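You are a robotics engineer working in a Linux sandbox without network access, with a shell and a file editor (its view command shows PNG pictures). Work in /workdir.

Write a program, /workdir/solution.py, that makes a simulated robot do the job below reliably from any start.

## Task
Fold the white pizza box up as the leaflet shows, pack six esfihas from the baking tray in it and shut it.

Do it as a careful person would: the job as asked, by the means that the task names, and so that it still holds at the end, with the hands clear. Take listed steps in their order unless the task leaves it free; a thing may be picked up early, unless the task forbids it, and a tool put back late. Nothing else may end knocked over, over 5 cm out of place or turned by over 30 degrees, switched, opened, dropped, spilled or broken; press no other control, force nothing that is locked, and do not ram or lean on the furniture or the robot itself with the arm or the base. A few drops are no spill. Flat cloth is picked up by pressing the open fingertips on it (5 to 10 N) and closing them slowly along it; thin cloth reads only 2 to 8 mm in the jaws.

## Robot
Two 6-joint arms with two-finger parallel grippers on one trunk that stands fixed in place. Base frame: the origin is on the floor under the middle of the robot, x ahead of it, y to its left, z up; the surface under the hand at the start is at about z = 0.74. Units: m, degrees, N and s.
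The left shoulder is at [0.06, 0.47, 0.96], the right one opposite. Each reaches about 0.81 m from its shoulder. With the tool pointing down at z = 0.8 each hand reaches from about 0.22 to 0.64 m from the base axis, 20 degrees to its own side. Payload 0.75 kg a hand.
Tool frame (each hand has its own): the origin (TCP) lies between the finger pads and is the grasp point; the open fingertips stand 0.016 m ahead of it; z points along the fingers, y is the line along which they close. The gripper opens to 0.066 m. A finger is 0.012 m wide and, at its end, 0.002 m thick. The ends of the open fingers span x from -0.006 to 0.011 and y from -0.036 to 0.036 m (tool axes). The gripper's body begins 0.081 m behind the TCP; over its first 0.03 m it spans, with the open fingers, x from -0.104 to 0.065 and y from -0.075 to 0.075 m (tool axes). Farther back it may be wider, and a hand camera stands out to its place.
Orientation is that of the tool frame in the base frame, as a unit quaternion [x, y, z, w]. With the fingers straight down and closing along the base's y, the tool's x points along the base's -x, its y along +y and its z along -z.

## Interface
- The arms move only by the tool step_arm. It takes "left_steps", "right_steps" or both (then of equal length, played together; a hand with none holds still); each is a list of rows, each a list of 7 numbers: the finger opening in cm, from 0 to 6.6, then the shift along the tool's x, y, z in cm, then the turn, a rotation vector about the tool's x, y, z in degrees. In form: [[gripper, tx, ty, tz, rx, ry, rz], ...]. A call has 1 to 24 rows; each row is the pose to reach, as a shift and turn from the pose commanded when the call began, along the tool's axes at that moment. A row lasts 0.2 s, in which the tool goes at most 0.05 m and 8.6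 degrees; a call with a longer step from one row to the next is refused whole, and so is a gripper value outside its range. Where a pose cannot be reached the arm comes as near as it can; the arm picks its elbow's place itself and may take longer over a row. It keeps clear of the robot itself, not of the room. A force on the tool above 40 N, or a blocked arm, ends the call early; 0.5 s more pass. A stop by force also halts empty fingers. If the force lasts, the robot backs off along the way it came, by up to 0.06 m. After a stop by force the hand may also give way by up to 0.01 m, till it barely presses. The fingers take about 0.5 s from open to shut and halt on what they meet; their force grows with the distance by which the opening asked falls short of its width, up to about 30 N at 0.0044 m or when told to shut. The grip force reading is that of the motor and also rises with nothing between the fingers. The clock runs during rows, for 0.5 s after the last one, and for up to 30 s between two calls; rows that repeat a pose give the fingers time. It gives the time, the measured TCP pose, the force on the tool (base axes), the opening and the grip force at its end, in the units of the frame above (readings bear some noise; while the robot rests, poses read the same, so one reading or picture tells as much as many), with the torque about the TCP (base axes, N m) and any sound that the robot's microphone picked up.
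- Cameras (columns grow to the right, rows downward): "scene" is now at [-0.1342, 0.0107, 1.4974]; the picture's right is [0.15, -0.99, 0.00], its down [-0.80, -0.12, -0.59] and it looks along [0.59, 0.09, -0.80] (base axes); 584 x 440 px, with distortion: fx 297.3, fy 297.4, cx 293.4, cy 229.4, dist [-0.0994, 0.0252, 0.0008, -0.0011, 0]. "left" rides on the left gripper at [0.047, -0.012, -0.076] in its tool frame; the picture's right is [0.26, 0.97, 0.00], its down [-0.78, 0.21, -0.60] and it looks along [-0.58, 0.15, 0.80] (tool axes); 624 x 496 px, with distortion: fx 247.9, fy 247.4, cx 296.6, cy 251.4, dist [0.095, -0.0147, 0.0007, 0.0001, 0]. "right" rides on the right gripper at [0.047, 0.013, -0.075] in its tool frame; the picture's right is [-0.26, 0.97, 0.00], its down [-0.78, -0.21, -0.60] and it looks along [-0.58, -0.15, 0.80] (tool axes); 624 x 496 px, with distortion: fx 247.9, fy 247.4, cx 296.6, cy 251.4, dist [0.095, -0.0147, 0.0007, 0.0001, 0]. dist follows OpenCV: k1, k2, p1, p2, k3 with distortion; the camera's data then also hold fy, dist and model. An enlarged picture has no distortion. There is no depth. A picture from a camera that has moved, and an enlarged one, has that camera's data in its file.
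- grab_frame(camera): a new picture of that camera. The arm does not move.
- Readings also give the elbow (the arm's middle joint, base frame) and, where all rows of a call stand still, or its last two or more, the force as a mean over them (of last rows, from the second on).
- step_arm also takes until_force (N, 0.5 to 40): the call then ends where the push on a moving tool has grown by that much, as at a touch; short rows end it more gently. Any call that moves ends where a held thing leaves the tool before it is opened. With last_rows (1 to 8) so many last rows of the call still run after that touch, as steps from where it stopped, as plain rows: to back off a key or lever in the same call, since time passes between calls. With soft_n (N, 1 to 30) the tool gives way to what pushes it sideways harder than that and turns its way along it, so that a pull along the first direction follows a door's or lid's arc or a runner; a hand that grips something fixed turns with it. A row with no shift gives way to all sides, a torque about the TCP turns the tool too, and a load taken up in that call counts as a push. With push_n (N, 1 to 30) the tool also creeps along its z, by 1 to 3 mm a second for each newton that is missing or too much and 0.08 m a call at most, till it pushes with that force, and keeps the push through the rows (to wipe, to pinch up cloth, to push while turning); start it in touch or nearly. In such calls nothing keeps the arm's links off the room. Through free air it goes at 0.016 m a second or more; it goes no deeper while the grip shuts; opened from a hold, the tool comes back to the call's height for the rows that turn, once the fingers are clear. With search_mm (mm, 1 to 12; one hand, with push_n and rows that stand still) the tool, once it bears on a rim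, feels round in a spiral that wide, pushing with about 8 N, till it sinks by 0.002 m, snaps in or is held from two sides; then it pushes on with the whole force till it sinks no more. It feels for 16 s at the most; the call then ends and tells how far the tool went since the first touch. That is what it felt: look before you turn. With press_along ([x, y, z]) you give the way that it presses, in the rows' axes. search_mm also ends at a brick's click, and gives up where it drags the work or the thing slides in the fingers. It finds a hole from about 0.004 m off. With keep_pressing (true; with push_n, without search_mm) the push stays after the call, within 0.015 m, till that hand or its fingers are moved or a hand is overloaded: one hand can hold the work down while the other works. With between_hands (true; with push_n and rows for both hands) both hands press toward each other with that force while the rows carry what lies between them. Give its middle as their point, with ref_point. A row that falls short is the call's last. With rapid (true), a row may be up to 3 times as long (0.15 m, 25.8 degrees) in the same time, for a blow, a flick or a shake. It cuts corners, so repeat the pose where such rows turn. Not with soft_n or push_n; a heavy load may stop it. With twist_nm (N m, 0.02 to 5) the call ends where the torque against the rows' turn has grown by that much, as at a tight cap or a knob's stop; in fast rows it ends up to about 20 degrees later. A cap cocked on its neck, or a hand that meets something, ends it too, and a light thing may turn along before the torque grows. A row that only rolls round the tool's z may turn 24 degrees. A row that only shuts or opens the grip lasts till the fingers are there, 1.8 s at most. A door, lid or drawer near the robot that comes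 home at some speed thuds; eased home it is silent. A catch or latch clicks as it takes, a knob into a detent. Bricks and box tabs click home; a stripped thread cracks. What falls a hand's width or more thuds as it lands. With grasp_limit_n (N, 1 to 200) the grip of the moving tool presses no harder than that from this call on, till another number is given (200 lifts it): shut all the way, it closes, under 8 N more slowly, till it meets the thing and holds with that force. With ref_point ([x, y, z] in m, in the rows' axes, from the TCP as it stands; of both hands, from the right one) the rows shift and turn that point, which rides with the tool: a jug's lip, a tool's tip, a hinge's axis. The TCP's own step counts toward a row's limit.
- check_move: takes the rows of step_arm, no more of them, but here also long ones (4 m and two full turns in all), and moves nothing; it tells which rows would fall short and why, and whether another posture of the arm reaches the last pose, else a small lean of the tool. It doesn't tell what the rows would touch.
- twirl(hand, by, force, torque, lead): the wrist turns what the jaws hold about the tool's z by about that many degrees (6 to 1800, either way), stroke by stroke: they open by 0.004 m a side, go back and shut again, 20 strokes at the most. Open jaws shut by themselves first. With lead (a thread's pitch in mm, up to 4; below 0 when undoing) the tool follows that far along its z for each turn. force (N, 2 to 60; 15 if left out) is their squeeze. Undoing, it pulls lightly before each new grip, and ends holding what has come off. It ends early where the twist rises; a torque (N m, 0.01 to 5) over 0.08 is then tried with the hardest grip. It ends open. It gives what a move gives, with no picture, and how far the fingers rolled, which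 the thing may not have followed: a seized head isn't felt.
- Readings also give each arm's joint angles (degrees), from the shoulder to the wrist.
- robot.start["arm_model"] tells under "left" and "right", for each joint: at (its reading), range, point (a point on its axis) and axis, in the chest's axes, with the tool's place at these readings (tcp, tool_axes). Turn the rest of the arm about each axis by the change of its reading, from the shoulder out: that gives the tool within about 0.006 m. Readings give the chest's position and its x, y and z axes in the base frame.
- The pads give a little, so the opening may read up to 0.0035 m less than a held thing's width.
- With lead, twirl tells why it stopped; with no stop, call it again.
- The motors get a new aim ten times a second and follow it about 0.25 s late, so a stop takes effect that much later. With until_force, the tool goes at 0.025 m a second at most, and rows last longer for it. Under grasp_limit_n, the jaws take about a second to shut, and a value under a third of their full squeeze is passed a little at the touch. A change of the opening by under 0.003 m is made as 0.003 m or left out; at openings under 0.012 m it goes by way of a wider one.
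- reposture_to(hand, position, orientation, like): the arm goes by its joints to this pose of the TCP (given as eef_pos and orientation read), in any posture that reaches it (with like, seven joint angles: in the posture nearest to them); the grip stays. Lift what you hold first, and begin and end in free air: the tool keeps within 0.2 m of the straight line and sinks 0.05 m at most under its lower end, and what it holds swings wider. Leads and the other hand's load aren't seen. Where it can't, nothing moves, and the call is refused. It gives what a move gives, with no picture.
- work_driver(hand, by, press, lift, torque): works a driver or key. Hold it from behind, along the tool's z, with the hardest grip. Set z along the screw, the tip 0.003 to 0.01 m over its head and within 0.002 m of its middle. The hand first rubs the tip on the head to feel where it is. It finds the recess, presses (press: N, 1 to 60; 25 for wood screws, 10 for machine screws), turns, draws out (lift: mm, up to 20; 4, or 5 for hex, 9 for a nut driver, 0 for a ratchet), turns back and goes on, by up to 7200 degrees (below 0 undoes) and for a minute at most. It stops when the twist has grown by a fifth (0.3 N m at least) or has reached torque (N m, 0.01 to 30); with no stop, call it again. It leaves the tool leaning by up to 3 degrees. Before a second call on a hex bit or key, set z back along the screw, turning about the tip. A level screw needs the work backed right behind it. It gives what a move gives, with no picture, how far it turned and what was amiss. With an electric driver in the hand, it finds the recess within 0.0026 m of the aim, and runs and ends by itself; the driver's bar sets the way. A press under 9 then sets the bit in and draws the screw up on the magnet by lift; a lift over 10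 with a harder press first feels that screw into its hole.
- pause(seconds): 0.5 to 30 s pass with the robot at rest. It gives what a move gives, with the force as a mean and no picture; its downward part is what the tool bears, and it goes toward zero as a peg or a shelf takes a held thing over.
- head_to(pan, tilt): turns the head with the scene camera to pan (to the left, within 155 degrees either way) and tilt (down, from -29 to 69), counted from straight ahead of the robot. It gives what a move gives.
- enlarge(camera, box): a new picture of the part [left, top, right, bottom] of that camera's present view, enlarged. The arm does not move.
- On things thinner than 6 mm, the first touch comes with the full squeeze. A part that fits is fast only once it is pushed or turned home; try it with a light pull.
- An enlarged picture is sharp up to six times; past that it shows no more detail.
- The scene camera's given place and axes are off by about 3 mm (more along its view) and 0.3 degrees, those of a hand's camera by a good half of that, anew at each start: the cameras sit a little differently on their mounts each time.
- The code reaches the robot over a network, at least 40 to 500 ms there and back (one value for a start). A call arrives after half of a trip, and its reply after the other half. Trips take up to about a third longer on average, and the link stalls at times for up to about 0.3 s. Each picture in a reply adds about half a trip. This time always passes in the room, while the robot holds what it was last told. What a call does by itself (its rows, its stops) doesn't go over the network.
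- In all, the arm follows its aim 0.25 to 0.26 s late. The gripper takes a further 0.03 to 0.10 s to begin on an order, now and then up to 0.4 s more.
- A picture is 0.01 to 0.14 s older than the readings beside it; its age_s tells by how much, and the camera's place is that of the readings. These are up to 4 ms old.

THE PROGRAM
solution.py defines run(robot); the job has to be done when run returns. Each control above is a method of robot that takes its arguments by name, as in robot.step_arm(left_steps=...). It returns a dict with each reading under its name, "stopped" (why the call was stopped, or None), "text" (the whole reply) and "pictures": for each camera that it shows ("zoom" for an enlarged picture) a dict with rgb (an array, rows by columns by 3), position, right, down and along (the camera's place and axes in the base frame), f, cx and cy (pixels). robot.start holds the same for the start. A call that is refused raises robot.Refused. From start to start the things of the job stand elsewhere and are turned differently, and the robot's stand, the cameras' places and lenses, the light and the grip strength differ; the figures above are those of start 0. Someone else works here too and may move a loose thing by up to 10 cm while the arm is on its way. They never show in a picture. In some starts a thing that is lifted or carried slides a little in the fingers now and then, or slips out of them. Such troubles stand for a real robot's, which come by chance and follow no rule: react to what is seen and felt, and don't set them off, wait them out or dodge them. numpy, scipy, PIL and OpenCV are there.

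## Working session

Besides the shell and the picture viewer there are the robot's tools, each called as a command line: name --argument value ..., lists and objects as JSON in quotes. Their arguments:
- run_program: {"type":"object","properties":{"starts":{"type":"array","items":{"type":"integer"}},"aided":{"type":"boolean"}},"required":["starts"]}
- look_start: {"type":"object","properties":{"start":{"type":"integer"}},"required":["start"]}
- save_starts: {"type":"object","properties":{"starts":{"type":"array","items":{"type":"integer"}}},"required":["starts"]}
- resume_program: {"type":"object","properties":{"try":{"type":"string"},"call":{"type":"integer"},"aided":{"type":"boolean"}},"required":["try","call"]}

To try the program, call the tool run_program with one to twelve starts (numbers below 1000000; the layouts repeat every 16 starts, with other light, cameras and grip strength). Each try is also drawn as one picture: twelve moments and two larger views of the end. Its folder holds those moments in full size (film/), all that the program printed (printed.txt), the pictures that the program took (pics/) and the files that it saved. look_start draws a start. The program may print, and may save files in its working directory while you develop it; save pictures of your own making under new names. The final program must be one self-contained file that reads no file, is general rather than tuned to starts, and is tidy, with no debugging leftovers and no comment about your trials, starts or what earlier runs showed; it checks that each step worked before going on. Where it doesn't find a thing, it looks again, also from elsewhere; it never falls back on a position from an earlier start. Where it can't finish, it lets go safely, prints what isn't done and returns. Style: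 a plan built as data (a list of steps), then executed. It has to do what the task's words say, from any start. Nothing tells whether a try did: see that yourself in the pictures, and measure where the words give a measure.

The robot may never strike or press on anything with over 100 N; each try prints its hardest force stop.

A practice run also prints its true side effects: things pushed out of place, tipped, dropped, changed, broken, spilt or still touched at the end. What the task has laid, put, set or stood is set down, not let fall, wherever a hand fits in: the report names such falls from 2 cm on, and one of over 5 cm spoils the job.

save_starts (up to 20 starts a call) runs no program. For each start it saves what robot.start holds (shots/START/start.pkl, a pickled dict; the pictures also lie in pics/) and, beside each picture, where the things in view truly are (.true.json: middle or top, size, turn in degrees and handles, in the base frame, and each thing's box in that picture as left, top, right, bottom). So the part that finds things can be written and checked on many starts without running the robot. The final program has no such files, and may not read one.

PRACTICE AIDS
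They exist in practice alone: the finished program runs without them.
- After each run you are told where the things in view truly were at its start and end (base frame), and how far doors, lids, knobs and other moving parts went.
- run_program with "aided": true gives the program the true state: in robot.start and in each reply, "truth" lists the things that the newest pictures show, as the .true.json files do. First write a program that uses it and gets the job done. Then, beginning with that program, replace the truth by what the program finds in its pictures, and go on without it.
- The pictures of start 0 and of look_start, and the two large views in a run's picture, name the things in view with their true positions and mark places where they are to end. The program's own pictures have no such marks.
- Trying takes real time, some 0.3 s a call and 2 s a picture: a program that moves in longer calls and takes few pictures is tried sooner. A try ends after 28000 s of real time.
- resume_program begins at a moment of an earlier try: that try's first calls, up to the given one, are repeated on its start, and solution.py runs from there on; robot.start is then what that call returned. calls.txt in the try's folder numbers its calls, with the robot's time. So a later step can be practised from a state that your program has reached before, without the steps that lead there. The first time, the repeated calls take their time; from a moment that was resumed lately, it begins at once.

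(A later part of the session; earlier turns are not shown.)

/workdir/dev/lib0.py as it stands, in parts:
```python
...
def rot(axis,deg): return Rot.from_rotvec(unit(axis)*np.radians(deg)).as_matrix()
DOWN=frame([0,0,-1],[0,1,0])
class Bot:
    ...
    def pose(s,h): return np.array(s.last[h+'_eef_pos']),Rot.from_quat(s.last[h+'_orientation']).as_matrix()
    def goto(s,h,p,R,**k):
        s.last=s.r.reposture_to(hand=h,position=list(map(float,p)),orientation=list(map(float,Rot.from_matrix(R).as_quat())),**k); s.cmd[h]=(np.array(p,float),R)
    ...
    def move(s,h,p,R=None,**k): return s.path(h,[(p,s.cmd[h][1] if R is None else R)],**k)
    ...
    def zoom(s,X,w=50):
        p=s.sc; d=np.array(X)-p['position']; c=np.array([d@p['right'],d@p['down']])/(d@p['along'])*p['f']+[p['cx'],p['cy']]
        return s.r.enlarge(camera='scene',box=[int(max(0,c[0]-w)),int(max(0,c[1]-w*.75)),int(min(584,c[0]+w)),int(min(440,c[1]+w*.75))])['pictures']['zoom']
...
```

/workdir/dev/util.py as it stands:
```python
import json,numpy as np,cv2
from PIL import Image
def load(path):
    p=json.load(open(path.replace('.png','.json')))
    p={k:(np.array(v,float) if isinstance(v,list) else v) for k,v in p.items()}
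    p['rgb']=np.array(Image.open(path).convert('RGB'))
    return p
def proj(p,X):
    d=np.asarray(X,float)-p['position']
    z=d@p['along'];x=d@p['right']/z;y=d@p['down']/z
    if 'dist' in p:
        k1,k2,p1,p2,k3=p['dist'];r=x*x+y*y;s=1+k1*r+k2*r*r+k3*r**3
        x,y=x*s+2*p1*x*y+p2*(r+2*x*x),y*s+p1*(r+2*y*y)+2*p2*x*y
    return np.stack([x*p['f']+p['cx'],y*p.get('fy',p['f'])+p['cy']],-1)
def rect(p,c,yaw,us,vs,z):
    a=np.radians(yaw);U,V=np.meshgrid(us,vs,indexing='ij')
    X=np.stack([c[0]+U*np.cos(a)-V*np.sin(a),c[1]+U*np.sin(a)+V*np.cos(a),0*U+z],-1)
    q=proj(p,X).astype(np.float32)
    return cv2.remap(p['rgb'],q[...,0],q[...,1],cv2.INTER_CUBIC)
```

run_program --starts '[6]' --aided true

```text
start 6: the program ran to its end; ended at 68 s after 47 calls; force stops 0; side effects: none; picture: runs/004_start6/film.png
truly, at the start (base frame, m): white pizza box middle [0.413, 0.142, 0.741], turned 1.0 degrees; esfiha middle [0.474, -0.345, 0.753], turned 1.0 degrees; white pizza box inside top [0.412, 0.144, 0.743], turned 1.0 degrees; esfiha middle [0.397, -0.318, 0.753], turned 51.0 degrees; esfiha middle [0.502, -0.268, 0.753], turned -99.0 degrees; esfiha middle [0.452, -0.163, 0.753], turned -149.0 degrees; esfiha middle [0.424, -0.24, 0.753], turned -49.0 degrees; esfiha middle [0.529, -0.19, 0.753], turned 161.0 degrees; white pizza box front wall middle [0.415, 0.014, 0.741], turned to -0.0 degrees (shut 90.0, open 0.0); white pizza box left front ear middle [0.292, 0.01, 0.741], turned to 0.0 degrees (shut 90.0, open 0.0); white pizza box wall top middle [0.416, -0.011, 0.741], turned to 0.0 degrees (shut 90.0, open 0.0); white pizza box inner wall middle [0.416, -0.035, 0.741], turned to 0.0 degrees (shut 90.0, open 0.0); white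 pizza box left side middle [0.289, 0.14, 0.741], turned to 0.0 degrees (shut 90.0, open 0.0); white pizza box right front ear middle [0.538, 0.014, 0.741], turned to 0.0 degrees (shut 90.0, open 0.0); white pizza box right side middle [0.536, 0.145, 0.741], turned to 0.0 degrees (shut 90.0, open 0.0); baking tray middle [0.463, -0.254, 0.744], turned 161.0 degrees
truly, at the end (base frame, m): white pizza box middle [0.413, 0.142, 0.741], turned 1.0 degrees; esfiha middle [0.474, -0.345, 0.753], turned 1.0 degrees; white pizza box inside top [0.412, 0.144, 0.743], turned 1.0 degrees; esfiha middle [0.397, -0.318, 0.753], turned 51.0 degrees; esfiha middle [0.502, -0.268, 0.753], turned -99.0 degrees; esfiha middle [0.452, -0.163, 0.753], turned -149.0 degrees; esfiha middle [0.424, -0.24, 0.753], turned -49.0 degrees; esfiha middle [0.529, -0.19, 0.753], turned 161.0 degrees; white pizza box left front ear middle [0.292, 0.01, 0.741], turned to 0.0 degrees (shut 90.0, open 0.0); white pizza box lid flap middle [0.405, 0.512, 0.741], turned to 0.0 degrees (shut 90.0, open 0.0); white pizza box left lid wing middle [0.294, 0.394, 0.741], turned to 0.0 degrees (shut 90.0, open 0.0); white pizza box left side middle [0.289, 0.14, 0.741], turned to 0.0 degrees (shut 90.0, open 0.0); white pizza box lid middle [0.408, 0.393, 0.741], turned to 0.0 degrees (shut 90.0, open 0.0); white pizza box front wall middle [0.415, 0.014, 0.741], turned to -0.0 degrees (shut 90.0, open 0.0); white pizza box wall top middle [0.416, -0.011, 0.741], turned to 0.0 degrees (shut 90.0, open 0.0); white pizza box inner wall middle [0.416, -0.035, 0.741], turned to 0.0 degrees (shut 90.0, open 0.0)
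truly, parts that move: white pizza box front wall turns from 90 (shut) to 0 (open) degrees: -0 at the start, -0 to -0 on the way, -0 at the end; white pizza box left front ear turns from 90 (shut) to 0 (open) degrees: 0 at the start, 0 to 0 on the way, 0 at the end; white pizza box wall top turns from 90 (shut) to 0 (open) degrees: 0 at the start, 0 to 0 on the way, 0 at the end; white pizza box inner wall turns from 90 (shut) to 0 (open) degrees: 0 at the start, 0 to 0 on the way, 0 at the end; white pizza box left side turns from 90 (shut) to 0 (open) degrees: 0 at the start, 0 to 0 on the way, 0 at the end; white pizza box right front ear turns from 90 (shut) to 0 (open) degrees: 0 at the start, 0 to 0 on the way, 0 at the end; white pizza box right side turns from 90 (shut) to 0 (open) degrees: 0 at the start, 0 to 0 on the way, 0 at the end; white pizza box back wall turns from 90 (shut) to 0 (open) degrees: -0 at the start, -0 to -0 on the way, -0 at the end
.9] d [ 0.  -2.4  5.9] [-0.9 -0.3  0.1] F [1.3, -0.3, 2.7] g 0.066 {} [0.413, 0.142, 0.741] 1.0 0 
 left [380.9 238.2 877. ] d [-2.1 -3.8 -3. ] [-0.3  0.5  0.1] F [6.0, -4.6, -0.4] g 0.066 {} [0.413, 0.142, 0.741] 1.0 0 
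 left [409.7 239.3 881.4] d [-3.3 -2.7  1.4] [-0.5  0.2 -0. ] F [-5.5, 2.6, 0.6] g 0.066 {} [0.413, 0.142, 0.741] 1.0 0 
 left [412.1 338.4 876.3] d [-0.9 -3.6 -3.7] [-0.7  0.6  0.2] F [5.5, -3.3, -2.0] g 0.066 {} [0.413, 0.142, 0.741] 1.0 0 
 left [412.2 144.5 882.2] d [-0.8  2.5  2.2] [-0.6 -0.  -0. ] F [-4.7, 5.3, 1.0] g 0.066 {} [0.413, 0.142, 0.741] 1.0 0 
 left [429.9 177.3 874.3] d [-33.1 -64.7  -5.7] [ -0.8   0.1 -84. ] F [6.1, -6.0, -2.4] g 0.066 {} [0.413, 0.142, 0.741] 1.0 0 
 left [429.  179.4 874.6] d [ 16.  -62.6  14.6] [   8.4  -23.  -132.1] F [2.1, -1.2, -1.4] g 0.066 {} [0.413, 0.142, 0.741] 1.0 0 
 left [425.1 187.  871.4] d [12.1 95.  11.4] [  27.2  -39.  -155. ] F [4.9, -3.8, -1.4] g 0.066 {} [0.413, 0.142, 0.741] 1.0 0 
 left [436.1 162.9 893.7] d [ 23.1 -79.1  13.7] [ -13.2   10.7 -161.7] F [6.9, -3.9, -1.0] g 0.066 {} [0.413, 0.142, 0.741] 1.0 0 
 left [435.6 163.1 893.5] d [122.6 -78.9  43.5] [-15.    9.2 137.3] F [3.9, -0.9, -2.8] g 0.066 {} [0.413, 0.142, 0.741] 1.0 0 
 right [332.2 -13.4 909.5] d [ -0.8  -5.4 -10.5] [-1.1  0.8 -0.6] F [-5.4, -9.6, -0.9] g 0.066 {} [0.413, 0.142, 0.741] 1.0 0 
 right [358.4 -11.4 859.9] d [ -4.6  -3.4 -10.1] [-1.3  1.  -0.2] F [-6.9, -9.5, -0.2] g 0.066 {} [0.413, 0.142, 0.741] 1.0 0 
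 right [362.2  36.5 845. ] d [ -0.8  -5.5 -25. ] [-2.3  1.5  0.3] F [5.7, 10.0, -2.7] g 0.066 {} [0.413, 0.142, 0.741] 1.0 0 
 right [409.   87.3 846.2] d [ -4.   -4.7 -13.8] [-1.7  0.9 -0. ] F [-6.6, -9.2, 0.8] g 0.066 {} [0.413, 0.142, 0.741] 1.0 0 
 right [332.   38.4 849.3] d [ -1.   -3.6 -10.7] [-1.4  0.7  0.5] F [-5.2, -9.3, 0.7] g 0.066 {} [0.413, 0.142, 0.741] 1.0 0 
 right [408.7 -61.  839.4] d [ -4.3  -3.  -20.6] [-1.8  1.4 -0.1] F [3.5, 4.7, -2.9] g 0.066 {} [0.413, 0.142, 0.741] 1.0 0 
 right [ 299.9 -103.2  982.6] d [ -0.1  -3.2 -17.4] [-2.2  1.5 -0. ] F [0.6, 0.4, -4.0] g 0.066 {} [0.413, 0.142, 0.741] 1.0 0 
 right [ 300.1 -102.5  985.8] d [  0.1  -2.5 -14.2] [-1.8  1.3 -0.8] F [2.3, 3.4, -0.8] g 0.066 {} [0.413, 0.142, 0.741] 1.0 0 
 right [ 298.8   51.8 1057.9] d [ -1.2   1.8 -12.1] [-1.4  0.3  0.1] F [0.9, 1.7, 0.1] g 0.066 {} [0.413, 0.142, 0.741] 1.0 0 
 right [ 297.    49.6 1057.6] d [ -3.   -0.4 -12.4] [-1.8  0.9  0.3] F [-3.3, -3.9, 2.2] g 0.066 {} [0.413, 0.142, 0.741] 1.0 0
```

```bash
cd /workdir/runs/004_start6; head -3 printed.txt; ls pics | grep png | tr '\n' ' '; python3 -c "
from PIL import Image
import glob
f=sorted(glob.glob('pics/*zoom.png'))
W=Image.new('RGB',(584*2,440*2))
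for i,x in enumerate(f): W.paste(Image.open(x).point(lambda v:255*(v/255)**0.6),((i%2)*584,(i//2)*440))
W.save('/tmp/a.png')
f=sorted(glob.glob('pics/*left.png'))[1:5]+sorted(glob.glob('pics/*right.png'))[2:4]
W=Image.new('RGB',(624*3,496*2))
for i,x in enumerate(f): W.paste(Image.open(x),((i%3)*624,(i//3)*496))
W.resize((1404,744)).save('/tmp/b.png')"
```

```text
 left [382.3 140.6 944.8] d [-0.7 -1.4 -5.2] [0.  0.5 0.1] F [7.1, -7.2, 0.6] g 0.066 {} [0.413, 0.142, 0.741] 1.0 0 
 left [383.  139.6 885.9] d [ 0.  -2.4  5.9] [-0.9 -0.3  0.1] F [1.3, -0.3, 2.7] g 0.066 {} [0.413, 0.142, 0.741] 1.0 0 
 left [380.9 238.2 877. ] d [-2.1 -3.8 -3. ] [-0.3  0.5  0.1] F [6.0, -4.6, -0.4] g 0.066 {} [0.413, 0.142, 0.741] 1.0 0 
000_left.png 000_right.png 000_scene.png 003_left.png 006_left.png 008_left.png 011_left.png 013_left.png 017_left.png 019_left.png 021_left.png 024_left.png 026_left.png 028_left.png 032_right.png 035_right.png 037_right.png 039_right.png 042_right.png 044_right.png 047_scene.png 049_zoom.png 052_zoom.png 054_zoom.png 057_zoom.png 
```

View /tmp/a.png

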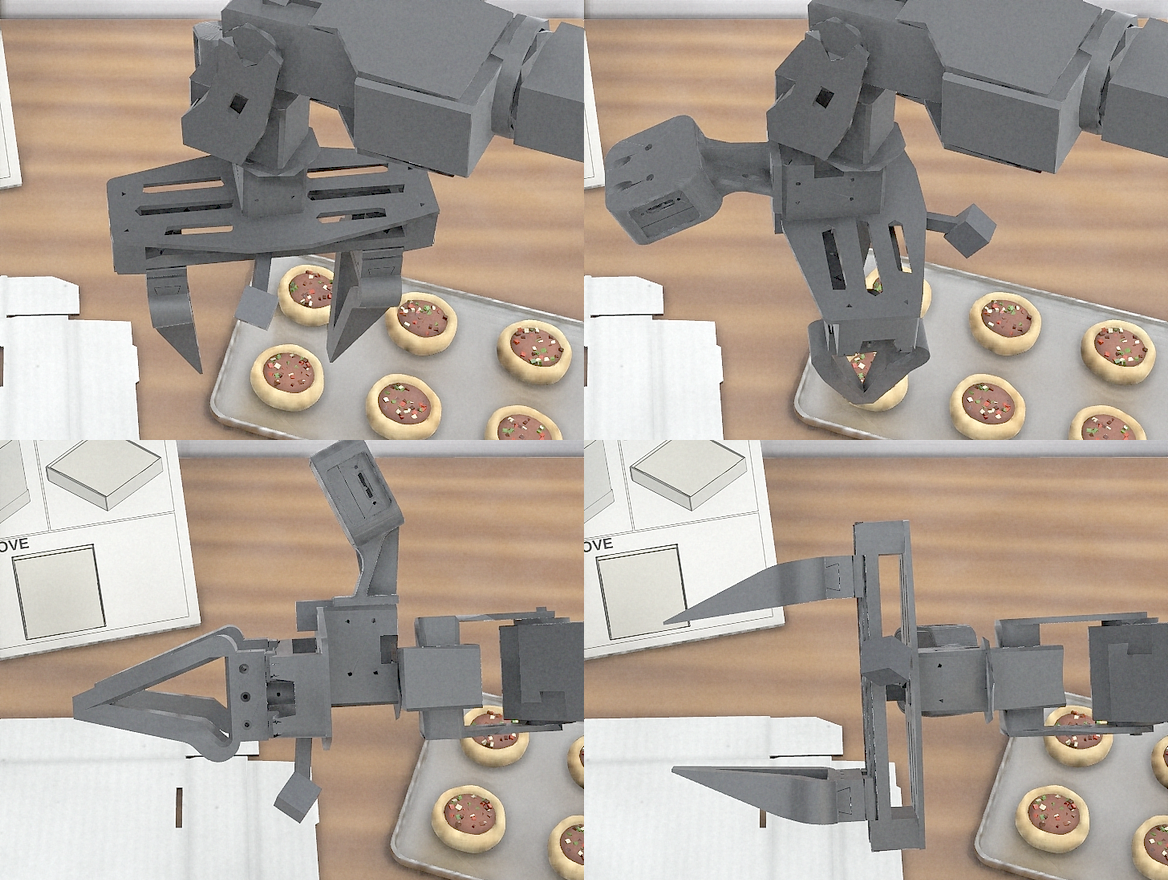

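View /tmp/b.png

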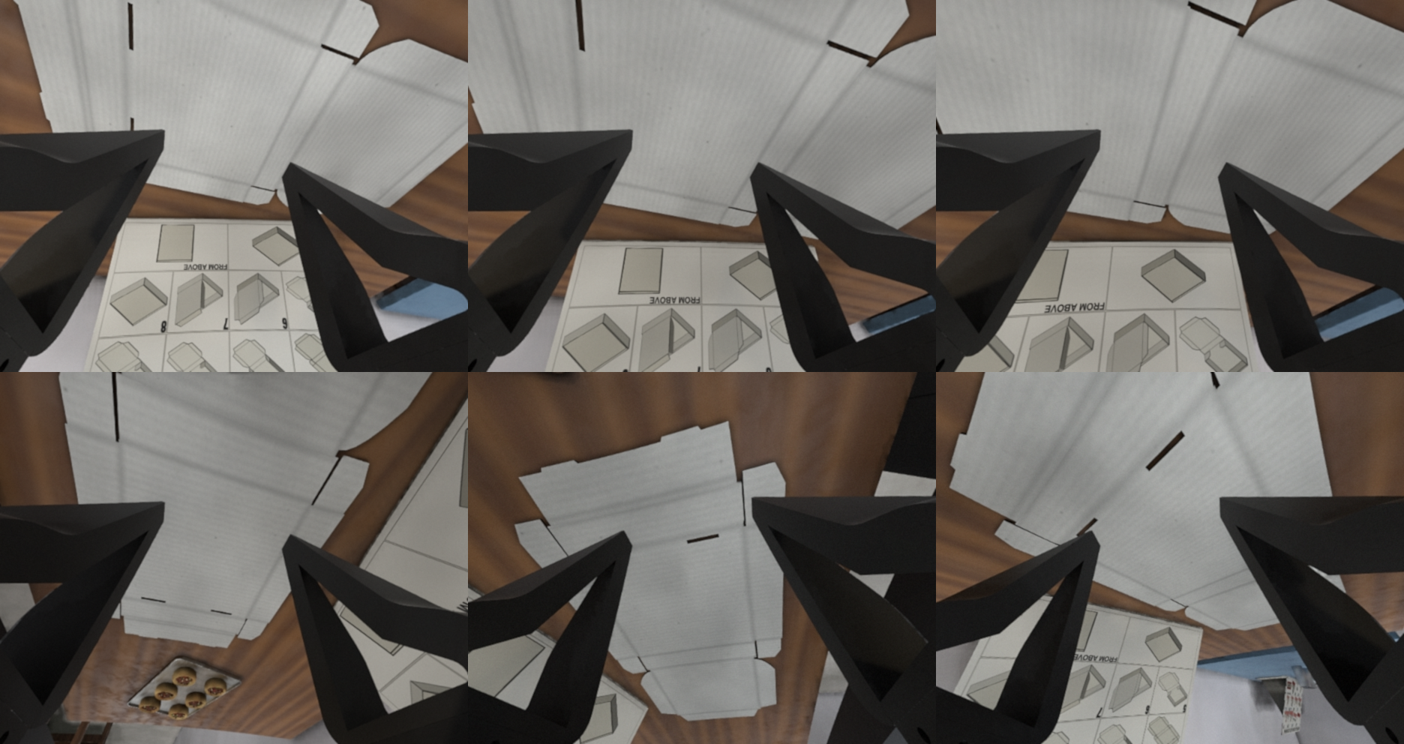

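```bash
cd /workdir/dev; cat > kin.py <<'E'
SHOULDER={'left':np.array([0.06,0.47,0.96]),'right':np.array([0.06,-0.47,0.96])}
LIM=np.array([[-175,175],[-104,70],[2,178],[-175,175],[-105,126],[-175,175]],float)
SG={'left':np.array([-1,1,1,-1,1,-1.]),'right':np.ones(6)}
def Ry(a): c,s=np.cos(a),np.sin(a); return np.array([[c,0,s],[0,1,0],[-s,0,c]])
def Rz(a): c,s=np.cos(a),np.sin(a); return np.array([[c,-s,0],[s,c,0],[0,0,1]])
def fk(h,q,full=False):
    a=np.radians(np.asarray(q,float))*SG[h]; S=SHOULDER[h]
    R0=Rz(a[0]); R1=R0@Ry(a[1]); E=S+R1@[0.05955,0,0.3]; R2=R1@Ry(a[2]); W=E+R2@[0,0,0.3]; R3=R2@Rz(a[3]); R4=R3@Ry(a[4]); R=R4@Rz(a[5]); p=W+R@[0,0,0.1997]
    if full: return p,R,np.array([S,S,E,W,W,W]),np.array([R0[:,2],R1[:,1],R2[:,1],R3[:,2],R4[:,1],R[:,2]])*SG[h][:,None]
    return p,R
def ik(h,p,R,flip=False):
    w=p-R[:,2]*0.1997-SHOULDER[h]; a0=np.arctan2(w[1],w[0]); r=np.hypot(w[0],w[1]); d=np.hypot(r,w[2]); L=np.hypot(0.05955,0.3); off=np.arctan2(0.05955,0.3)
    if d>L+0.3: return None
    t=np.arctan2(r,w[2]); up=t-np.arccos((L*L+d*d-0.09)/(2*L*d)); fore=t+np.arccos((0.09+d*d-L*L)/(0.6*d))
    M=(Rz(a0)@Ry(fore)).T@R; s=-1 if flip else 1
    a4=s*np.arccos(np.clip(M[2,2],-1,1)); a3=np.arctan2(s*M[1,2],s*M[0,2]); a5=np.arctan2(s*M[2,1],-s*M[2,0])
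    return np.degrees([a0,up-off,fore-up+off,a3,a4,a5])*SG[h]
def jq(r,h): return np.delete(np.array(r[h+'_joint angles']),2)
E
cat > fit0.py <<'E'
from util import *
exec(open('lib0.py').read()); exec(open('kin.py').read())
from scipy.ndimage import map_coordinates,gaussian_filter
half=[(0,-195.5),(39,-195.5),(40,-198.5),(71,-198.5),(72,-195.5),(95.5,-195.5),(98.5,-149.3),(101.3,-149.3),(101.3,-110),(103.5,-110),(103.5,-157.7),(131.5,-157.7),(141.5,-137),(141.5,-103),(143.3,-103),(143.3,103),(141.5,103),(141.5,133),(131.5,152.8),(103.5,152.8),(103.5,104),(100.5,104),(100.5,150),(97.5,150),(97.5,155.5),(104,157.5),(113,166),(123,178),(131.5,192.5),(131.5,330),(97.5,344),(97.5,350.5),(92.5,350.5),(80.5,385),(0,385)]
slot=[(37.5,-100.7),(37.5,-96),(73,-96),(73,-100.7),(37.5,-100.7)]
def samples():
    P=[];N=[]
    for poly in (half,slot):
      for a,b in zip(poly[:-1],poly[1:]):
        a=np.array(a);b=np.array(b);L=np.linalg.norm(b-a)
        if L<8: continue
        t=(b-a)/L;n=np.array([t[1],-t[0]])
        for s in np.linspace(2,L-2,max(2,int(L/4))):
            for m in (1,-1): P.append([*((a+t*s)*[m,1]),0]);N.append([*(n*[m,1]),0])
    return np.array(P)/1000,np.array(N)
P,N=samples()
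def moved(p,x):
    R=Rot.from_rotvec(x[3:]).as_matrix(); q=dict(p); q['position']=p['position']+x[:3]
    for k in('right','down','along'): q[k]=R@p[k]
    return q
def fit(p,c,yaw,draw=None,x0=None):
    Rb=rot([0,0,1],yaw); X=P@Rb.T+[c[0],c[1],0.743]; Nw=N@Rb.T
    rgb=p['rgb'].astype(float); g=gaussian_filter(rgb[...,2],0.8); H,W=g.shape; wl=np.percentile(g,85)
    sat=gaussian_filter(rgb[...,0]-rgb[...,2],1)/(gaussian_filter(rgb[...,0],1)+5)
    x=np.zeros(6) if x0 is None else x0.copy()
    for rng in (30,30,20,12,8,5,3,2,2):
        cam=moved(p,x); ok=(X-cam['position'])@cam['along']>0.03
        q=proj(cam,X); t=proj(cam,X+np.cross([0,0,1],Nw)*1e-3)-q; n=np.stack([t[:,1],-t[:,0]],1); n/=np.linalg.norm(n,axis=1)[:,None]; n*=np.sign(((proj(cam,X+Nw*1e-3)-q)*n).sum(1))[:,None]
        ok&=(q[:,0]>3)&(q[:,0]<W-4)&(q[:,1]>3)&(q[:,1]<H-4)
        d=(X-cam['position']); ok&=np.linalg.norm(d,axis=1)<2.2*(d@cam['along'])
        s=np.arange(-rng-1,rng+1.01,0.25); Q=q[:,None]+n[:,None]*s[None,:,None]
        I=map_coordinates(g,[Q[...,1],Q[...,0]],order=1,mode='nearest'); G=(I[:,:-4]-I[:,4:])/wl; j=G.argmax(1); off=s[j+2]; i=np.arange(len(j))
        e=q+n*off[:,None]; o=e+n*4; so=map_coordinates(sat,[o[:,1],o[:,0]],order=1,mode='nearest'); o2=e+n*10; go=map_coordinates(g,[o2[:,1],o2[:,0]],order=1,mode='nearest')/wl
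        ok&=(G[i,j]>0.1)&((so>0.25)|(go>0.6))&(j>0)&(j<G.shape[1]-1)
        for it in range(4):
            f=lambda x:((proj(moved(p,x),X)-e)*n).sum(1)[ok]
            r=f(x); J=np.stack([(f(x+1e-5*k)-r)/1e-5 for k in np.eye(6)],1); w=1/(1+(r/(0.2*rng+0.1))**2)**2
            L=np.diag(1/np.array([.01]*3+[.06]*3)**2)*(rng/2)**2
            x-=np.linalg.solve(J.T@(J*w[:,None])+L,J.T@(w*r)+L@x)
    if draw:
        im=p['rgb'].copy()
        for a,k in zip(proj(moved(p,x),X),ok):
            if abs(a).max()<1e4: cv2.circle(im,tuple(int(round(v)) for v in a),1,(0,255,0) if k else (255,0,0),-1)
        Image.fromarray(im).save(draw)
    return x,(np.abs(r)<1).sum(),ok.sum(),np.median(np.abs(r))
if __name__=='__main__':
    rec,T,am=pickle.load(open('../runs/004_start6/rec.pkl','rb')); np.set_printoptions(precision=1,suppress=True,linewidth=200)
    for i,(h,r,p,cmd) in enumerate(rec):
        q=jq(r,h); pf,Rf=fk(h,q); pr=np.array(r[h+'_eef_pos']); Rr=Rot.from_quat(r[h+'_orientation']).as_matrix()
        x,a,b,m=fit(p,[0.4127,0.1422],1.1,f'/tmp/f{i}.png'); R=Rot.from_rotvec(x[3:]).as_matrix(); pt=p['position']+x[:3]+R@(pr-p['position'])
        print(h,q,'fk',(pf-pr)*1000,'| dp',(pt-pr)*1000,'dw',np.degrees(x[3:]),a,b,round(m,2),'| qc-q',ik(h,*cmd)-q if ik(h,*cmd) is not None else None)
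E
python3 fit0.py
```

```text
left [45.5 22.6 80.7  0.4 77.1 45.4] fk [-0.3 -0.2  0.6] | dp [ 6.   2.6 -6.1] dw [ 2.8 -0.3  3.3] 229 251 0.25 | qc-q [-0.1 -0.6 -0.  -0.4  0.2  0. ]
left [45.5 25.7 87.7  0.4 65.7 45.4] fk [ 0.1 -0.2 -0.2] | dp [ 4.5  2.5 -5.8] dw [ 2.6 -0.4  2.8] 160 168 0.24 | qc-q [-0.1  0.7  0.1 -0.4  0.2  0. ]
left [ 35.5  16.  105.1   0.7  59.1  35.2] fk [0.4 0.1 0.3] | dp [ 4.9  0.9 -4.8] dw [2.6 0.3 2.9] 160 166 0.25 | qc-q [-0.3 -0.5  0.2 -0.7  0.1  0. ]
left [ 33.2  19.1  99.3   0.5  61.5 -57.1] fk [-0.2  0.2  0.2] | dp [ 0.7  1.1 -5. ] dw [2.6 0.  2.8] 267 278 0.24 | qc-q [-0.3  0.5 -0.4 -0.5  0.  -0. ]
left [ 20.   12.9 109.9   1.   57.5 -70.4] fk [0.4 0.2 0.6] | dp [-0.1 -0.7 -3.6] dw [2.6 0.7 2.6] 272 285 0.25 | qc-q [-0.1 -0.6  0.2 -1.   0.1  0.3]
left [ 42.6  29.3  82.3   0.5  67.9 132.3] fk [-0.4 -0.2  0.2] | dp [ 4.2  4.9 -5. ] dw [ 2.6 -0.3  3. ] 218 222 0.24 | qc-q [ 0.3  0.9 -1.1 -0.5  0.7  0.6]
left [ 38.   28.9  84.6   0.8  66.7 173.6] fk [0.1 0.4 0.3] | dp [ 1.8  5.7 -5.2] dw [ 2.6 -0.1  2.9] 215 231 0.25 | qc-q [  -8.5   -2.1    2.4   -0.8   -0.5 -284.1]
left [ 37.8  28.9  84.6   1.   67.2 173.6] fk [ 0.3  0.1 -0. ] | dp [ 1.7  5.3 -5.2] dw [ 2.7 -0.2  2.9] 205 225 0.24 | qc-q [ -13.5  -11.3   24.7   24.1  -19.8 -255.5]
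left [ 36.8  28.3  86.3   2.6  67.  173.6] fk [-0.2 -0.4  0.2] | dp [ 1.8  5.3 -5.1] dw [ 2.7 -0.   2.8] 205 214 0.25 | qc-q [   6.5   -5.1   19.4   26.8  -47.4 -215.4]
left [ 37.8  22.1  93.1   4.3  51.6 173.6] fk [0.2 0.4 0.1] | dp [ 1.1  4.6 -6.9] dw [1.9 0.5 2.7] 285 299 0.25 | qc-q [  -0.5   12.3  -15.5  -13.7   39.6 -194.6]
left [ 37.9  22.1  93.1   4.3  51.6 173.6] fk [ 0.1 -0.5  0.3] | dp [ 1.2  4.2 -6.9] dw [1.9 0.5 2.7] 275 297 0.24 | qc-q [   4.1  -11.8   27.    -4.3   -2.1 -131.6]
right [59.1 40.2 57.7  0.2 83.4 14.6] fk [0.3 0.  0.3] | dp [ 8.3  1.4 -3.7] dw [-2.1 -0.2  2.8] 310 316 0.25 | qc-q [ 0.3 -0.2 -1.5 -0.2  0.5 -0.2]
right [ 57.   46.8  55.3   0.   79.6 -32.9] fk [-0.6  0.  -0.4] | dp [ 4.   2.  -4.1] dw [-2.1 -0.4  2.9] 424 442 0.25 | qc-q [-0.3 -0.6 -0.9  0.  -0.2 -0.4]
right [59.  43.1 66.9  0.7 52.8 -1.7] fk [-0.3 -0.3 -0. ] | dp [ 6.1  2.7 -3.9] dw [-2.4 -0.7  3. ] 284 289 0.25 | qc-q [ 0.3 -2.4  0.1 -0.4 -0.4  0.9]
right [57.6 48.9 60.2  2.1 37.8 -3.8] fk [-0.3  0.5  0.8] | dp [ 3.5  4.4 -5. ] dw [-2.7 -1.5  2.7] 216 226 0.25 | qc-q [-0.2 -0.6 -0.7  0.3 -0.5 -0.3]
right [61.9 56.6 38.5  0.  86.4 61.4] fk [-0.3  0.4 -0.2] | dp [ 8.8 -1.  -3.1] dw [-2.1 -0.3  2.7] 187 199 0.25 | qc-q [ 0.  -1.1  0.  -0.  -0.4  0.5]
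right [ 46.4  42.8  67.3   9.3  68.  -66.6] fk [-0.2  0.3 -0.1] | dp [ 1.2  2.8 -4.5] dw [-1.9 -0.2  3.3] 357 367 0.25 | qc-q [-0.3 -2.1 -0.2  0.4  0.  -0.6]
```

```bash
cd /workdir/dev; cat > cal0.py <<'E'
exec(open('fit0.py').read().split("if __name__")[0])
from scipy.optimize import least_squares
rec,T,am=pickle.load(open('../runs/004_start6/rec.pkl','rb')); np.set_printoptions(precision=1,suppress=True,linewidth=200)
for hand in('left','right'):
    D=[]
    for i,(h,r,p,cmd) in enumerate(rec):
        if h!=hand: continue
        q=jq(r,h); pr=np.array(r[h+'_eef_pos']); Rr=Rot.from_quat(r[h+'_orientation']).as_matrix(); q=ik(h,pr,Rr)
        x,a,b,m=fit(p,[0.4127,0.1422],1.1); R=Rot.from_rotvec(x[3:]).as_matrix(); pt=p['position']+x[:3]+R@(pr-p['position'])
        D.append((q,pt,R@Rr))
    for name,mask in (('joints',[1]*6+[0]*9),('joints+tool',[1]*9+[0]*6),('j+tool+base',[1]*12+[0]*3),('j+tool+base+toolrot',[1]*15)):
        def res(x,pr=True):
            x=x*mask;o=[]
            for q,pt,Rt in D:
                p,R=fk(hand,q+x[:6]); p=p+R@x[6:9]/1000+x[9:12]/1000; R=R@Rot.from_rotvec(np.radians(x[12:15])).as_matrix()
                o+=[(p-pt)*1000,np.degrees(Rot.from_matrix(R@Rt.T).as_rotvec())*4]
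            return np.concatenate(o+([x*0.1] if pr else []))
        s=least_squares(res,np.zeros(15)); r=res(s.x,False).reshape(-1,6)
        print(hand,name,s.x,'rms',np.sqrt((r**2).mean(0)))
E
python3 cal0.py
```

```text
left joints [ 0.3  1.3 -1.1 -2.3  1.3  4.2  0.   0.   0.   0.   0.   0.   0.   0.   0. ] rms [1.5 2.2 0.6 0.3 0.6 0.3]
left joints+tool [ 0.4  1.3 -1.2 -2.3  1.5  4.3 -2.1 -1.5  1.   0.   0.   0.   0.   0.   0. ] rms [0.4 0.8 0.5 0.3 0.6 0.3]
left j+tool+base [ 0.6  0.5  0.1 -2.3  1.   4.4 -2.  -1.5  0.1  4.7 -1.9 -1.1  0.   0.   0. ] rms [0.3 0.5 0.4 0.3 0.6 0.3]
left j+tool+base+toolrot [ 0.7  0.5  0.2 -2.3  1.   2.3 -2.1 -1.4  0.1  5.  -1.8 -0.8 -0.   0.1 -2.3] rms [0.3 0.5 0.4 0.2 0.4 0.3]
right joints [ 0.1  2.6 -4.3 -1.5  3.2 -2.4  0.   0.   0.   0.   0.   0.   0.   0.   0. ] rms [3.1 0.9 1.2 0.4 0.7 0.4]
right joints+tool [-0.   1.9 -2.7 -1.5  2.4 -2.6 -4.7  0.8 -0.3  0.   0.   0.   0.   0.   0. ] rms [0.6 1.1 0.6 0.3 0.7 0.2]
right j+tool+base [ 0.5  0.2  0.  -1.5  1.5 -2.1 -4.   0.3  0.8  7.   3.4 -1.4  0.   0.   0. ] rms [0.5 0.3 0.4 0.1 0.7 0.1]
right j+tool+base+toolrot [ 0.5  0.1 -0.  -1.4  1.4 -1.  -4.   0.4  0.8  7.3  2.8 -2.3  0.   0.1 -1. ] rms [0.5 0.3 0.4 0.1 0.5 0.1]
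```

```bash
cd /workdir/dev; cat > e2.py <<'E'
def run(robot):
    b=Bot(robot); rng=np.random.default_rng(0); rec=[]
    b.goto('right',[0.3,-0.4,1.0],DOWN)
    for h in ('left','right'):
        sg=1 if h=='left' else -1
        if h=='right': b.goto('left',[0.3,0.5,1.0],DOWN)
        for p,yaw,tilt in (([0.33,0.2*sg,0.86],-45*sg,0),([0.4,-0.1*sg,0.86],-60*sg,40),([0.3,0.35*sg,0.9],0,-20)):
            R=rot([0,0,1],yaw)@rot([0,1,0],-tilt)@DOWN; p=np.array(p); b.goto(h,p,R)
            def log(tag): rec.append((h,tag,b.cmd[h],b.pose(h),b.last[h+'_force'],b.last['clock']))
            log('goto')
            for ax in (2,0,1):
                for d in (4,8,12,16,12,8,4,0,-4,-8,-12,0):
                    e=np.zeros(3); e[ax]=d/1000*(2 if ax==2 else 1); b.move(h,p+e,hold=0); log('ax%d'%ax)
            b.move(h,p+[0,0,0.04],hold=0); log('up'); b.move(h,p+[0,0,0.04],hold=5); log('hold')
            b.move(h,p,hold=0); log('down'); b.move(h,p,hold=5); log('hold')
    pickle.dump(rec,open('rec.pkl','wb'))
E
cat lib0.py kin.py e2.py > ../solution.py
```

```text
(no output)
```

run_program --starts '[6]'

```text
start 6: the program ran to its end; ended at 261 s after 248 calls; force stops 0; side effects: none; picture: runs/005_start6/film.png
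truly, at the start (base frame, m): white pizza box middle [0.413, 0.142, 0.741], turned 1.0 degrees; esfiha middle [0.474, -0.345, 0.753], turned 1.0 degrees; white pizza box inside top [0.412, 0.144, 0.743], turned 1.0 degrees; esfiha middle [0.397, -0.318, 0.753], turned 51.0 degrees; esfiha middle [0.502, -0.268, 0.753], turned -99.0 degrees; esfiha middle [0.452, -0.163, 0.753], turned -149.0 degrees; esfiha middle [0.424, -0.24, 0.753], turned -49.0 degrees; esfiha middle [0.529, -0.19, 0.753], turned 161.0 degrees; white pizza box front wall middle [0.415, 0.014, 0.741], turned to -0.0 degrees (shut 90.0, open 0.0); white pizza box left front ear middle [0.292, 0.01, 0.741], turned to 0.0 degrees (shut 90.0, open 0.0); white pizza box wall top middle [0.416, -0.011, 0.741], turned to 0.0 degrees (shut 90.0, open 0.0); white pizza box inner wall middle [0.416, -0.035, 0.741], turned to 0.0 degrees (shut 90.0, open 0.0); white pizza box left side middle [0.289, 0.14, 0.741], turned to 0.0 degrees (shut 90.0, open 0.0); white pizza box right front ear middle [0.538, 0.014, 0.741], turned to 0.0 degrees (shut 90.0, open 0.0); white pizza box right side middle [0.536, 0.145, 0.741], turned to 0.0 degrees (shut 90.0, open 0.0); baking tray middle [0.463, -0.254, 0.744], turned 161.0 degrees
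truly, at the end (base frame, m): white pizza box middle [0.413, 0.142, 0.741], turned 1.0 degrees; esfiha middle [0.474, -0.345, 0.753], turned 1.0 degrees; white pizza box inside top [0.412, 0.144, 0.743], turned 1.0 degrees; esfiha middle [0.397, -0.318, 0.753], turned 51.0 degrees; esfiha middle [0.502, -0.268, 0.753], turned -99.0 degrees; esfiha middle [0.452, -0.163, 0.753], turned -149.0 degrees; esfiha middle [0.424, -0.24, 0.753], turned -49.0 degrees; esfiha middle [0.529, -0.19, 0.753], turned 161.0 degrees; baking tray middle [0.463, -0.254, 0.744], turned 161.0 degrees; white pizza box left lid wing middle [0.294, 0.394, 0.741], turned to 0.0 degrees (shut 90.0, open 0.0); white pizza box lid flap middle [0.405, 0.512, 0.741], turned to 0.0 degrees (shut 90.0, open 0.0); white pizza box lid middle [0.408, 0.393, 0.741], turned to 0.0 degrees (shut 90.0, open 0.0); white pizza box left back ear middle [0.287, 0.267, 0.741], turned to 0.0 degrees (shut 90.0, open 0.0); white pizza box right lid wing middle [0.521, 0.399, 0.741], turned to 0.0 degrees (shut 90.0, open 0.0); white pizza box back wall middle [0.41, 0.27, 0.741], turned to -0.0 degrees (shut 90.0, open 0.0); white pizza box inner wall middle [0.416, -0.035, 0.741], turned to 0.0 degrees (shut 90.0, open 0.0)
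truly, parts that move: white pizza box front wall turns from 90 (shut) to 0 (open) degrees: -0 at the start, -0 to -0 on the way, -0 at the end; white pizza box left front ear turns from 90 (shut) to 0 (open) degrees: 0 at the start, 0 to 0 on the way, 0 at the end; white pizza box wall top turns from 90 (shut) to 0 (open) degrees: 0 at the start, 0 to 0 on the way, 0 at the end; white pizza box inner wall turns from 90 (shut) to 0 (open) degrees: 0 at the start, 0 to 0 on the way, 0 at the end; white pizza box left side turns from 90 (shut) to 0 (open) degrees: 0 at the start, 0 to 0 on the way, 0 at the end; white pizza box right front ear turns from 90 (shut) to 0 (open) degrees: 0 at the start, 0 to 0 on the way, 0 at the end; white pizza box right side turns from 90 (shut) to 0 (open) degrees: 0 at the start, 0 to 0 on the way, 0 at the end; white pizza box left back ear turns from 90 (shut) to 0 (open) degrees: 0 at the start, 0 to 0 on the way, 0 at the end
```

```bash
cd /workdir/dev; cat > an2.py <<'E'
exec(open('lib0.py').read()); exec(open('kin.py').read())
import glob
rec=pickle.load(open(sorted(glob.glob('../runs/*/rec.pkl'))[-1],'rb')); np.set_printoptions(precision=2,suppress=True,linewidth=200)
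for h,tag,c,m,F,t in rec[123:164+41]:
    qc=ik(h,*c);qm=ik(h,*m)
    print(h[0],tag,qc[:3],(qm-qc),np.round((m[0]-c[0])*1000,1),F)
E
python3 an2.py | sed -n '1,14p;38,82p'
```

```text
r goto [ 45.    15.43 109.94] [-0.09  0.29  0.81 -0.11  0.18  0.3 ] [-3.9 -5.2 -5.3] [-3.9, -2.6, 1.4]
r ax2 [ 45.    14.56 109.42] [-0.04  1.2   0.91 -0.1  -0.22  0.34] [ -4.7  -5.5 -11.8] [-0.9, -1.0, -3.4]
r ax2 [ 45.    13.73 108.86] [-0.1   1.41  0.92 -0.12 -0.19  0.15] [ -4.6  -6.  -13.3] [0.3, -0.5, -4.2]
r ax2 [ 45.    12.94 108.25] [-0.07  1.41  0.9  -0.12 -0.15  0.18] [ -4.5  -5.6 -13.2] [0.2, -0.4, -3.5]
r ax2 [ 45.    12.17 107.61] [-0.12  1.47  0.94 -0.07 -0.16  0.1 ] [ -4.4  -5.8 -13.9] [-0.2, 0.4, -4.6]
r ax2 [ 45.    12.94 108.25] [-0.03  0.73  0.24 -0.21  0.1   0.26] [-1.4 -2.6 -5.9] [3.5, 1.8, 2.1]
r ax2 [ 45.    13.73 108.86] [-0.08  0.18  0.27 -0.04  0.06  0.17] [-1.1 -2.  -2.4] [-1.2, -0.7, 2.7]
r ax2 [ 45.    14.56 109.42] [-0.09  0.07  0.35 -0.04  0.09  0.16] [-1.4 -2.4 -2. ] [0.6, 0.4, 2.9]
r ax2 [ 45.    15.43 109.94] [-0.03  0.14  0.23 -0.17  0.18  0.15] [-1.2 -2.2 -1.9] [0.6, 0.5, 2.7]
r ax2 [ 45.    16.32 110.43] [-0.02  0.23  0.02 -0.18  0.31  0.16] [-0.7 -1.6 -1.6] [0.6, -0.1, 2.3]
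r ax2 [ 45.    17.24 110.87] [-0.01  0.38 -0.12 -0.18  0.3   0.18] [-0.3 -1.1 -2. ] [1.1, 0.7, 1.9]
r ax2 [ 45.    18.2  111.27] [-0.03  0.47 -0.1  -0.18  0.19  0.16] [-0.2 -1.2 -2.7] [1.7, 0.8, 2.5]
r ax2 [ 45.    15.43 109.94] [-0.04  1.5   0.94 -0.13 -0.29  0.11] [ -5.2  -6.1 -13.8] [0.1, 0.4, -4.0]
r ax0 [ 44.58  15.87 109.26] [ 0.37  1.07  0.98 -0.11 -0.15  0.26] [ -7.1  -4.  -11.2] [-2.2, -1.1, -2.7]
r up [ 45.    11.44 106.93] [-0.19  1.56  0.98 -0.13 -0.38 -0.3 ] [ -3.4  -5.7 -14.7] [0.6, -0.6, -4.5]
r hold [ 45.    11.44 106.93] [-0.18  1.52  0.76 -0.13 -0.13 -0.29] [ -3.1  -5.3 -13.5] [1.9, 1.1, -3.5]
r down [ 45.    15.43 109.94] [-0.18  0.21  0.07 -0.05  0.23 -0.33] [-0.2 -2.1 -1.7] [0.5, -0.1, 2.3]
r hold [ 45.    15.43 109.94] [-0.13  0.29  0.11 -0.18  0.15 -0.2 ] [-0.3 -2.2 -2.4] [-0.6, -0.5, 1.4]
r goto [58.99 46.02 66.  ] [-0.04  0.68  0.67  0.29  0.97 -0.2 ] [ -3.7  -6.  -14.6] [-5.6, -8.3, 1.4]
r ax2 [58.99 45.35 65.65] [-0.05  1.27  1.11 -0.08  0.1  -0.23] [ -3.4  -7.  -22.6] [-3.3, -4.4, -1.5]
r ax2 [58.99 44.7  65.25] [ 0.02  1.9   0.95 -0.49  0.12  0.24] [ -3.6  -7.2 -28.9] [-0.5, -0.9, -1.4]
r ax2 [58.99 44.09 64.8 ] [-0.04  2.49  0.72  0.04  0.33 -0.4 ] [ -3.9  -7.3 -34.5] [0.2, 0.9, -4.6]
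r ax2 [58.99 43.5  64.29] [-0.03  2.44  0.82  0.03  0.29 -0.38] [ -3.9  -7.1 -34.5] [1.9, 0.1, -3.3]
r ax2 [58.99 44.09 64.8 ] [-0.03  1.8   0.38 -0.13  0.45 -0.28] [ -2.5  -5.2 -24.5] [1.3, 2.9, -0.2]
r ax2 [58.99 44.7  65.25] [-0.02  1.16 -0.09 -0.2   0.76 -0.23] [ -1.3  -3.3 -14.4] [0.2, 0.2, 0.7]
r ax2 [58.99 45.35 65.65] [-0.03  0.8  -0.24 -0.14  0.67 -0.12] [-0.6 -2.  -9. ] [-0.2, 1.1, 3.2]
r ax2 [58.99 46.02 66.  ] [-0.04  0.72 -0.24 -0.14  0.74 -0.13] [-0.6 -2.2 -8.3] [0.9, 0.5, 3.5]
r ax2 [58.99 46.72 66.3 ] [-0.03  0.38  0.26 -0.15  0.58 -0.11] [-1.4 -3.3 -7.5] [0.8, 1.7, 2.6]
r ax2 [58.99 47.45 66.54] [ 0.05  0.36  0.32 -0.67  0.47  0.45] [-1.5 -3.3 -7.5] [0.4, 0.4, 3.1]
r ax2 [58.99 48.21 66.74] [-0.03  0.35  0.32 -0.15  0.55 -0.11] [-1.5 -3.6 -7.5] [0.6, 1.0, 2.9]
r ax2 [58.99 46.02 66.  ] [-0.    2.16  1.03 -0.19 -0.   -0.09] [ -4.5  -8.2 -32. ] [2.0, 2.0, -3.5]
r ax0 [58.62 46.47 65.14] [ 0.35  1.67  1.19 -0.35  0.09  0.32] [ -7.8  -6.1 -27.8] [-1.8, -1.7, -2.5]
r ax0 [58.26 46.92 64.27] [ 0.28  1.17  1.14 -0.36  0.21  0.46] [ -6.6  -5.6 -22. ] [-4.4, -3.8, -0.1]
r ax0 [57.9  47.39 63.37] [ 0.27  0.72  1.05 -0.38  0.18  0.44] [ -5.7  -4.4 -16.2] [-5.3, -7.2, 0.2]
r ax0 [57.54 47.86 62.44] [ 0.28  0.52  0.96 -0.32  0.21  0.24] [ -5.5  -3.6 -13.4] [-7.8, -9.2, 0.5]
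r ax0 [57.9  47.39 63.37] [-0.08  0.99  0.04  0.01  0.58 -0.33] [ -1.2  -3.5 -13.1] [1.5, 2.8, 0.9]
r ax0 [58.26 46.92 64.27] [-0.32  1.47  0.08  0.13  0.4  -0.6 ] [  0.7  -5.4 -18.5] [3.6, 4.7, -0.8]
r ax0 [58.62 46.47 65.14] [-0.28  1.92  0.23 -0.14  0.39 -0.25] [ -0.2  -6.8 -24.7] [6.9, 8.9, -2.2]
r ax0 [58.99 46.02 66.  ] [-0.34  2.37 -0.17  0.14  0.56 -0.45] [  0.3  -6.5 -27.4] [6.2, 10.1, -3.5]
r ax0 [59.36 45.59 66.83] [-0.36  2.42 -0.13  0.25  0.44 -0.6 ] [  0.4  -6.5 -27.9] [8.2, 10.4, -3.9]
r ax0 [59.73 45.17 67.64] [-0.31  2.36  0.03  0.3   0.46 -0.53] [ -0.5  -6.8 -28.3] [7.8, 10.1, -2.9]
r ax0 [60.1  44.75 68.44] [-0.18  2.2   0.32  0.1   0.21 -0.31] [ -1.6  -6.6 -27.8] [6.8, 10.5, -3.5]
r ax0 [58.99 46.02 66.  ] [ 0.16  0.85  1.13  0.2   0.04 -0.18] [ -5.5  -5.  -17.8] [-4.0, -6.6, 0.1]
r ax1 [59.21 46.76 64.57] [-0.08  0.44  1.35  0.12 -0.18 -0.42] [ -2.8  -6.1 -14.2] [-5.1, -9.6, 1.9]
r ax1 [59.42 47.52 63.11] [-0.29  0.49  1.1   0.09  0.09 -0.44] [ -0.4  -7.  -13.7] [-5.3, -10.6, 1.9]
r ax1 [59.64 48.3  61.61] [-0.3   0.67  0.91  0.3   0.05 -0.59] [ -0.2  -6.3 -14.4] [-5.0, -9.3, 1.7]
r ax1 [59.85 49.1  60.06] [-0.3   0.42  1.29  0.31 -0.08 -0.59] [ -0.6  -7.  -13.9] [-5.4, -10.7, 0.0]
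r ax1 [59.64 48.3  61.61] [-0.06  1.25  0.36  0.03  0.26 -0.16] [ -1.8  -4.4 -17.8] [3.1, 5.9, 0.5]
r ax1 [59.42 47.52 63.11] [ 0.14  2.06 -0.01  0.03  0.41  0.16] [ -4.1  -3.5 -24.8] [4.8, 8.9, -1.0]
r ax1 [59.21 46.76 64.57] [ 0.4   2.31  0.21 -0.34  0.27  0.46] [ -6.7  -3.4 -28.8] [5.6, 11.4, -3.8]
r ax1 [58.99 46.02 66.  ] [ 0.31  2.36  0.15 -0.25  0.27  0.32] [ -5.9  -3.7 -28.9] [5.4, 11.5, -2.2]
r ax1 [58.77 45.3  67.38] [0.24 2.38 0.06 0.01 0.4  0.22] [ -5.6  -3.8 -28.6] [7.0, 11.4, -2.9]
r ax1 [58.54 44.6  68.73] [ 0.25  2.27  0.07 -0.1   0.38  0.25] [ -5.4  -3.6 -27.2] [4.6, 10.8, -2.9]
r ax1 [58.31 43.91 70.05] [ 0.22  2.11  0.51 -0.06  0.09  0.17] [ -5.7  -4.7 -27.7] [4.8, 9.5, -3.9]
r ax1 [58.99 46.02 66.  ] [-0.42  0.39  1.43  0.39 -0.21 -0.69] [  0.   -8.1 -14.1] [-4.8, -9.1, 1.8]
r up [58.99 42.94 63.73] [-0.31  2.26  1.14  0.03 -0.21 -0.3 ] [ -0.8  -8.2 -33.7] [0.6, -0.1, -4.6]
r hold [58.99 42.94 63.73] [-0.3   2.24  0.98  0.01 -0.03 -0.26] [ -0.8  -7.9 -32.7] [1.2, 0.9, -3.9]
r down [58.99 46.02 66.  ] [-0.28  0.48  0.17 -0.    0.44 -0.04] [ 1.3 -4.1 -7.7] [0.3, -0.3, 3.7]
r hold [58.99 46.02 66.  ] [-0.28  0.58  0.22  0.05  0.26 -0.14] [ 1.3 -4.  -8.8] [0.6, -0.1, 3.2]
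```

```bash
cd /workdir/dev; cat > an2.py <<'E'
exec(open('lib0.py').read()); exec(open('kin.py').read())
rec=pickle.load(open('../runs/005_start6/rec.pkl','rb')); np.set_printoptions(precision=2,suppress=True,linewidth=200)
import cv2
def lever(h,q):
    p,R,O,A=fk(h,q,True); E=O[2];W=O[3];S=O[0]
    pts=[((S+E)/2+(E-S)*0.15,0.8,1),((E+W)/2,0.95,2),(W+R[:,2]*0.09,0.75,5)]
    return np.array([sum(m*9.81*np.cross(c-O[j],[0,0,-1])@A[j] for c,m,k in pts if j<=k) for j in range(6)])
for hand in('left','right'):
  D=[];prev=None
  for h,tag,c,m,F,t in rec:
    if h!=hand: continue
    qc=ik(h,*c);qm=ik(h,*m)
    if tag!='goto': D.append((qm-prev,qm-qc,lever(h,qm),F,qm))
    prev=qm
  dq,e,g,F,qm=map(np.array,zip(*D))
  for j in range(6):
    k=np.abs(dq[:,j])>0.25; s=np.sign(dq[k,j]); A=np.column_stack([np.ones(k.sum()),g[k,j],-s,-s*np.abs(g[k,j])])
    x=np.linalg.solve(A.T@A+np.diag([.5,.01,0.01,.05]),A.T@e[k,j]); print(hand,j,k.sum(),x,'rms',round(np.std(A@x-e[k,j]),3),'g',g[k,j].min().round(2),g[k,j].max().round(2))
  tau=[]
  for q,f in zip(qm,F):
    p,R,O,A=fk(hand,q,True); tau.append([np.cross(p-O[j],f)@A[j] for j in range(6)])
  tau=np.array(tau)
  for j in range(3):
    A=np.column_stack([np.ones(len(e)),g[:,j],np.radians(e[:,j])]); x=np.linalg.lstsq(A,tau[:,j],rcond=None)[0]; print('  kp',j,x,np.std(A@x-tau[:,j]).round(2))
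E
python3 an2.py
```

```text
left 0 44 [-0.03  0.    0.39  0.  ] rms 0.104 g 0.0 0.0
left 1 68 [-0.07  0.17  0.09  0.08] rms 0.103 g 4.4 9.54
left 2 91 [ 0.48 -0.03  0.42  0.  ] rms 0.165 g 2.6 3.79
left 3 20 [ 0.04  0.98  0.11 -0.16] rms 0.163 g -0.07 -0.0
left 4 86 [0.11 0.82 0.12 0.04] rms 0.12 g -0.23 0.42
left 5 56 [-0.05  0.    0.34  0.  ] rms 0.208 g -0.0 0.0
  kp 0 [-0.    0.   50.52] 0.31
  kp 1 [ 0.02 -0.11 53.64] 0.84
  kp 2 [ -1.87   0.21 188.2 ] 0.79
right 0 45 [-0.    0.    0.28  0.  ] rms 0.075 g 0.0 0.0
right 1 72 [-0.05  0.15  0.11  0.08] rms 0.107 g 4.39 9.59
right 2 98 [-0.02  0.17  0.24  0.06] rms 0.165 g 2.61 3.78
right 3 28 [-0.06 -0.21  0.09  0.17] rms 0.236 g -0.07 0.0
right 4 81 [-0.    0.61  0.14  0.11] rms 0.137 g -0.23 0.42
right 5 59 [-0.06 -0.    0.28 -0.  ] rms 0.218 g -0.0 0.0
  kp 0 [ 0.    0.   59.05] 0.29
  kp 1 [ 0.13 -0.12 48.39] 0.87
  kp 2 [ -0.44  -0.4  185.99] 0.77
```

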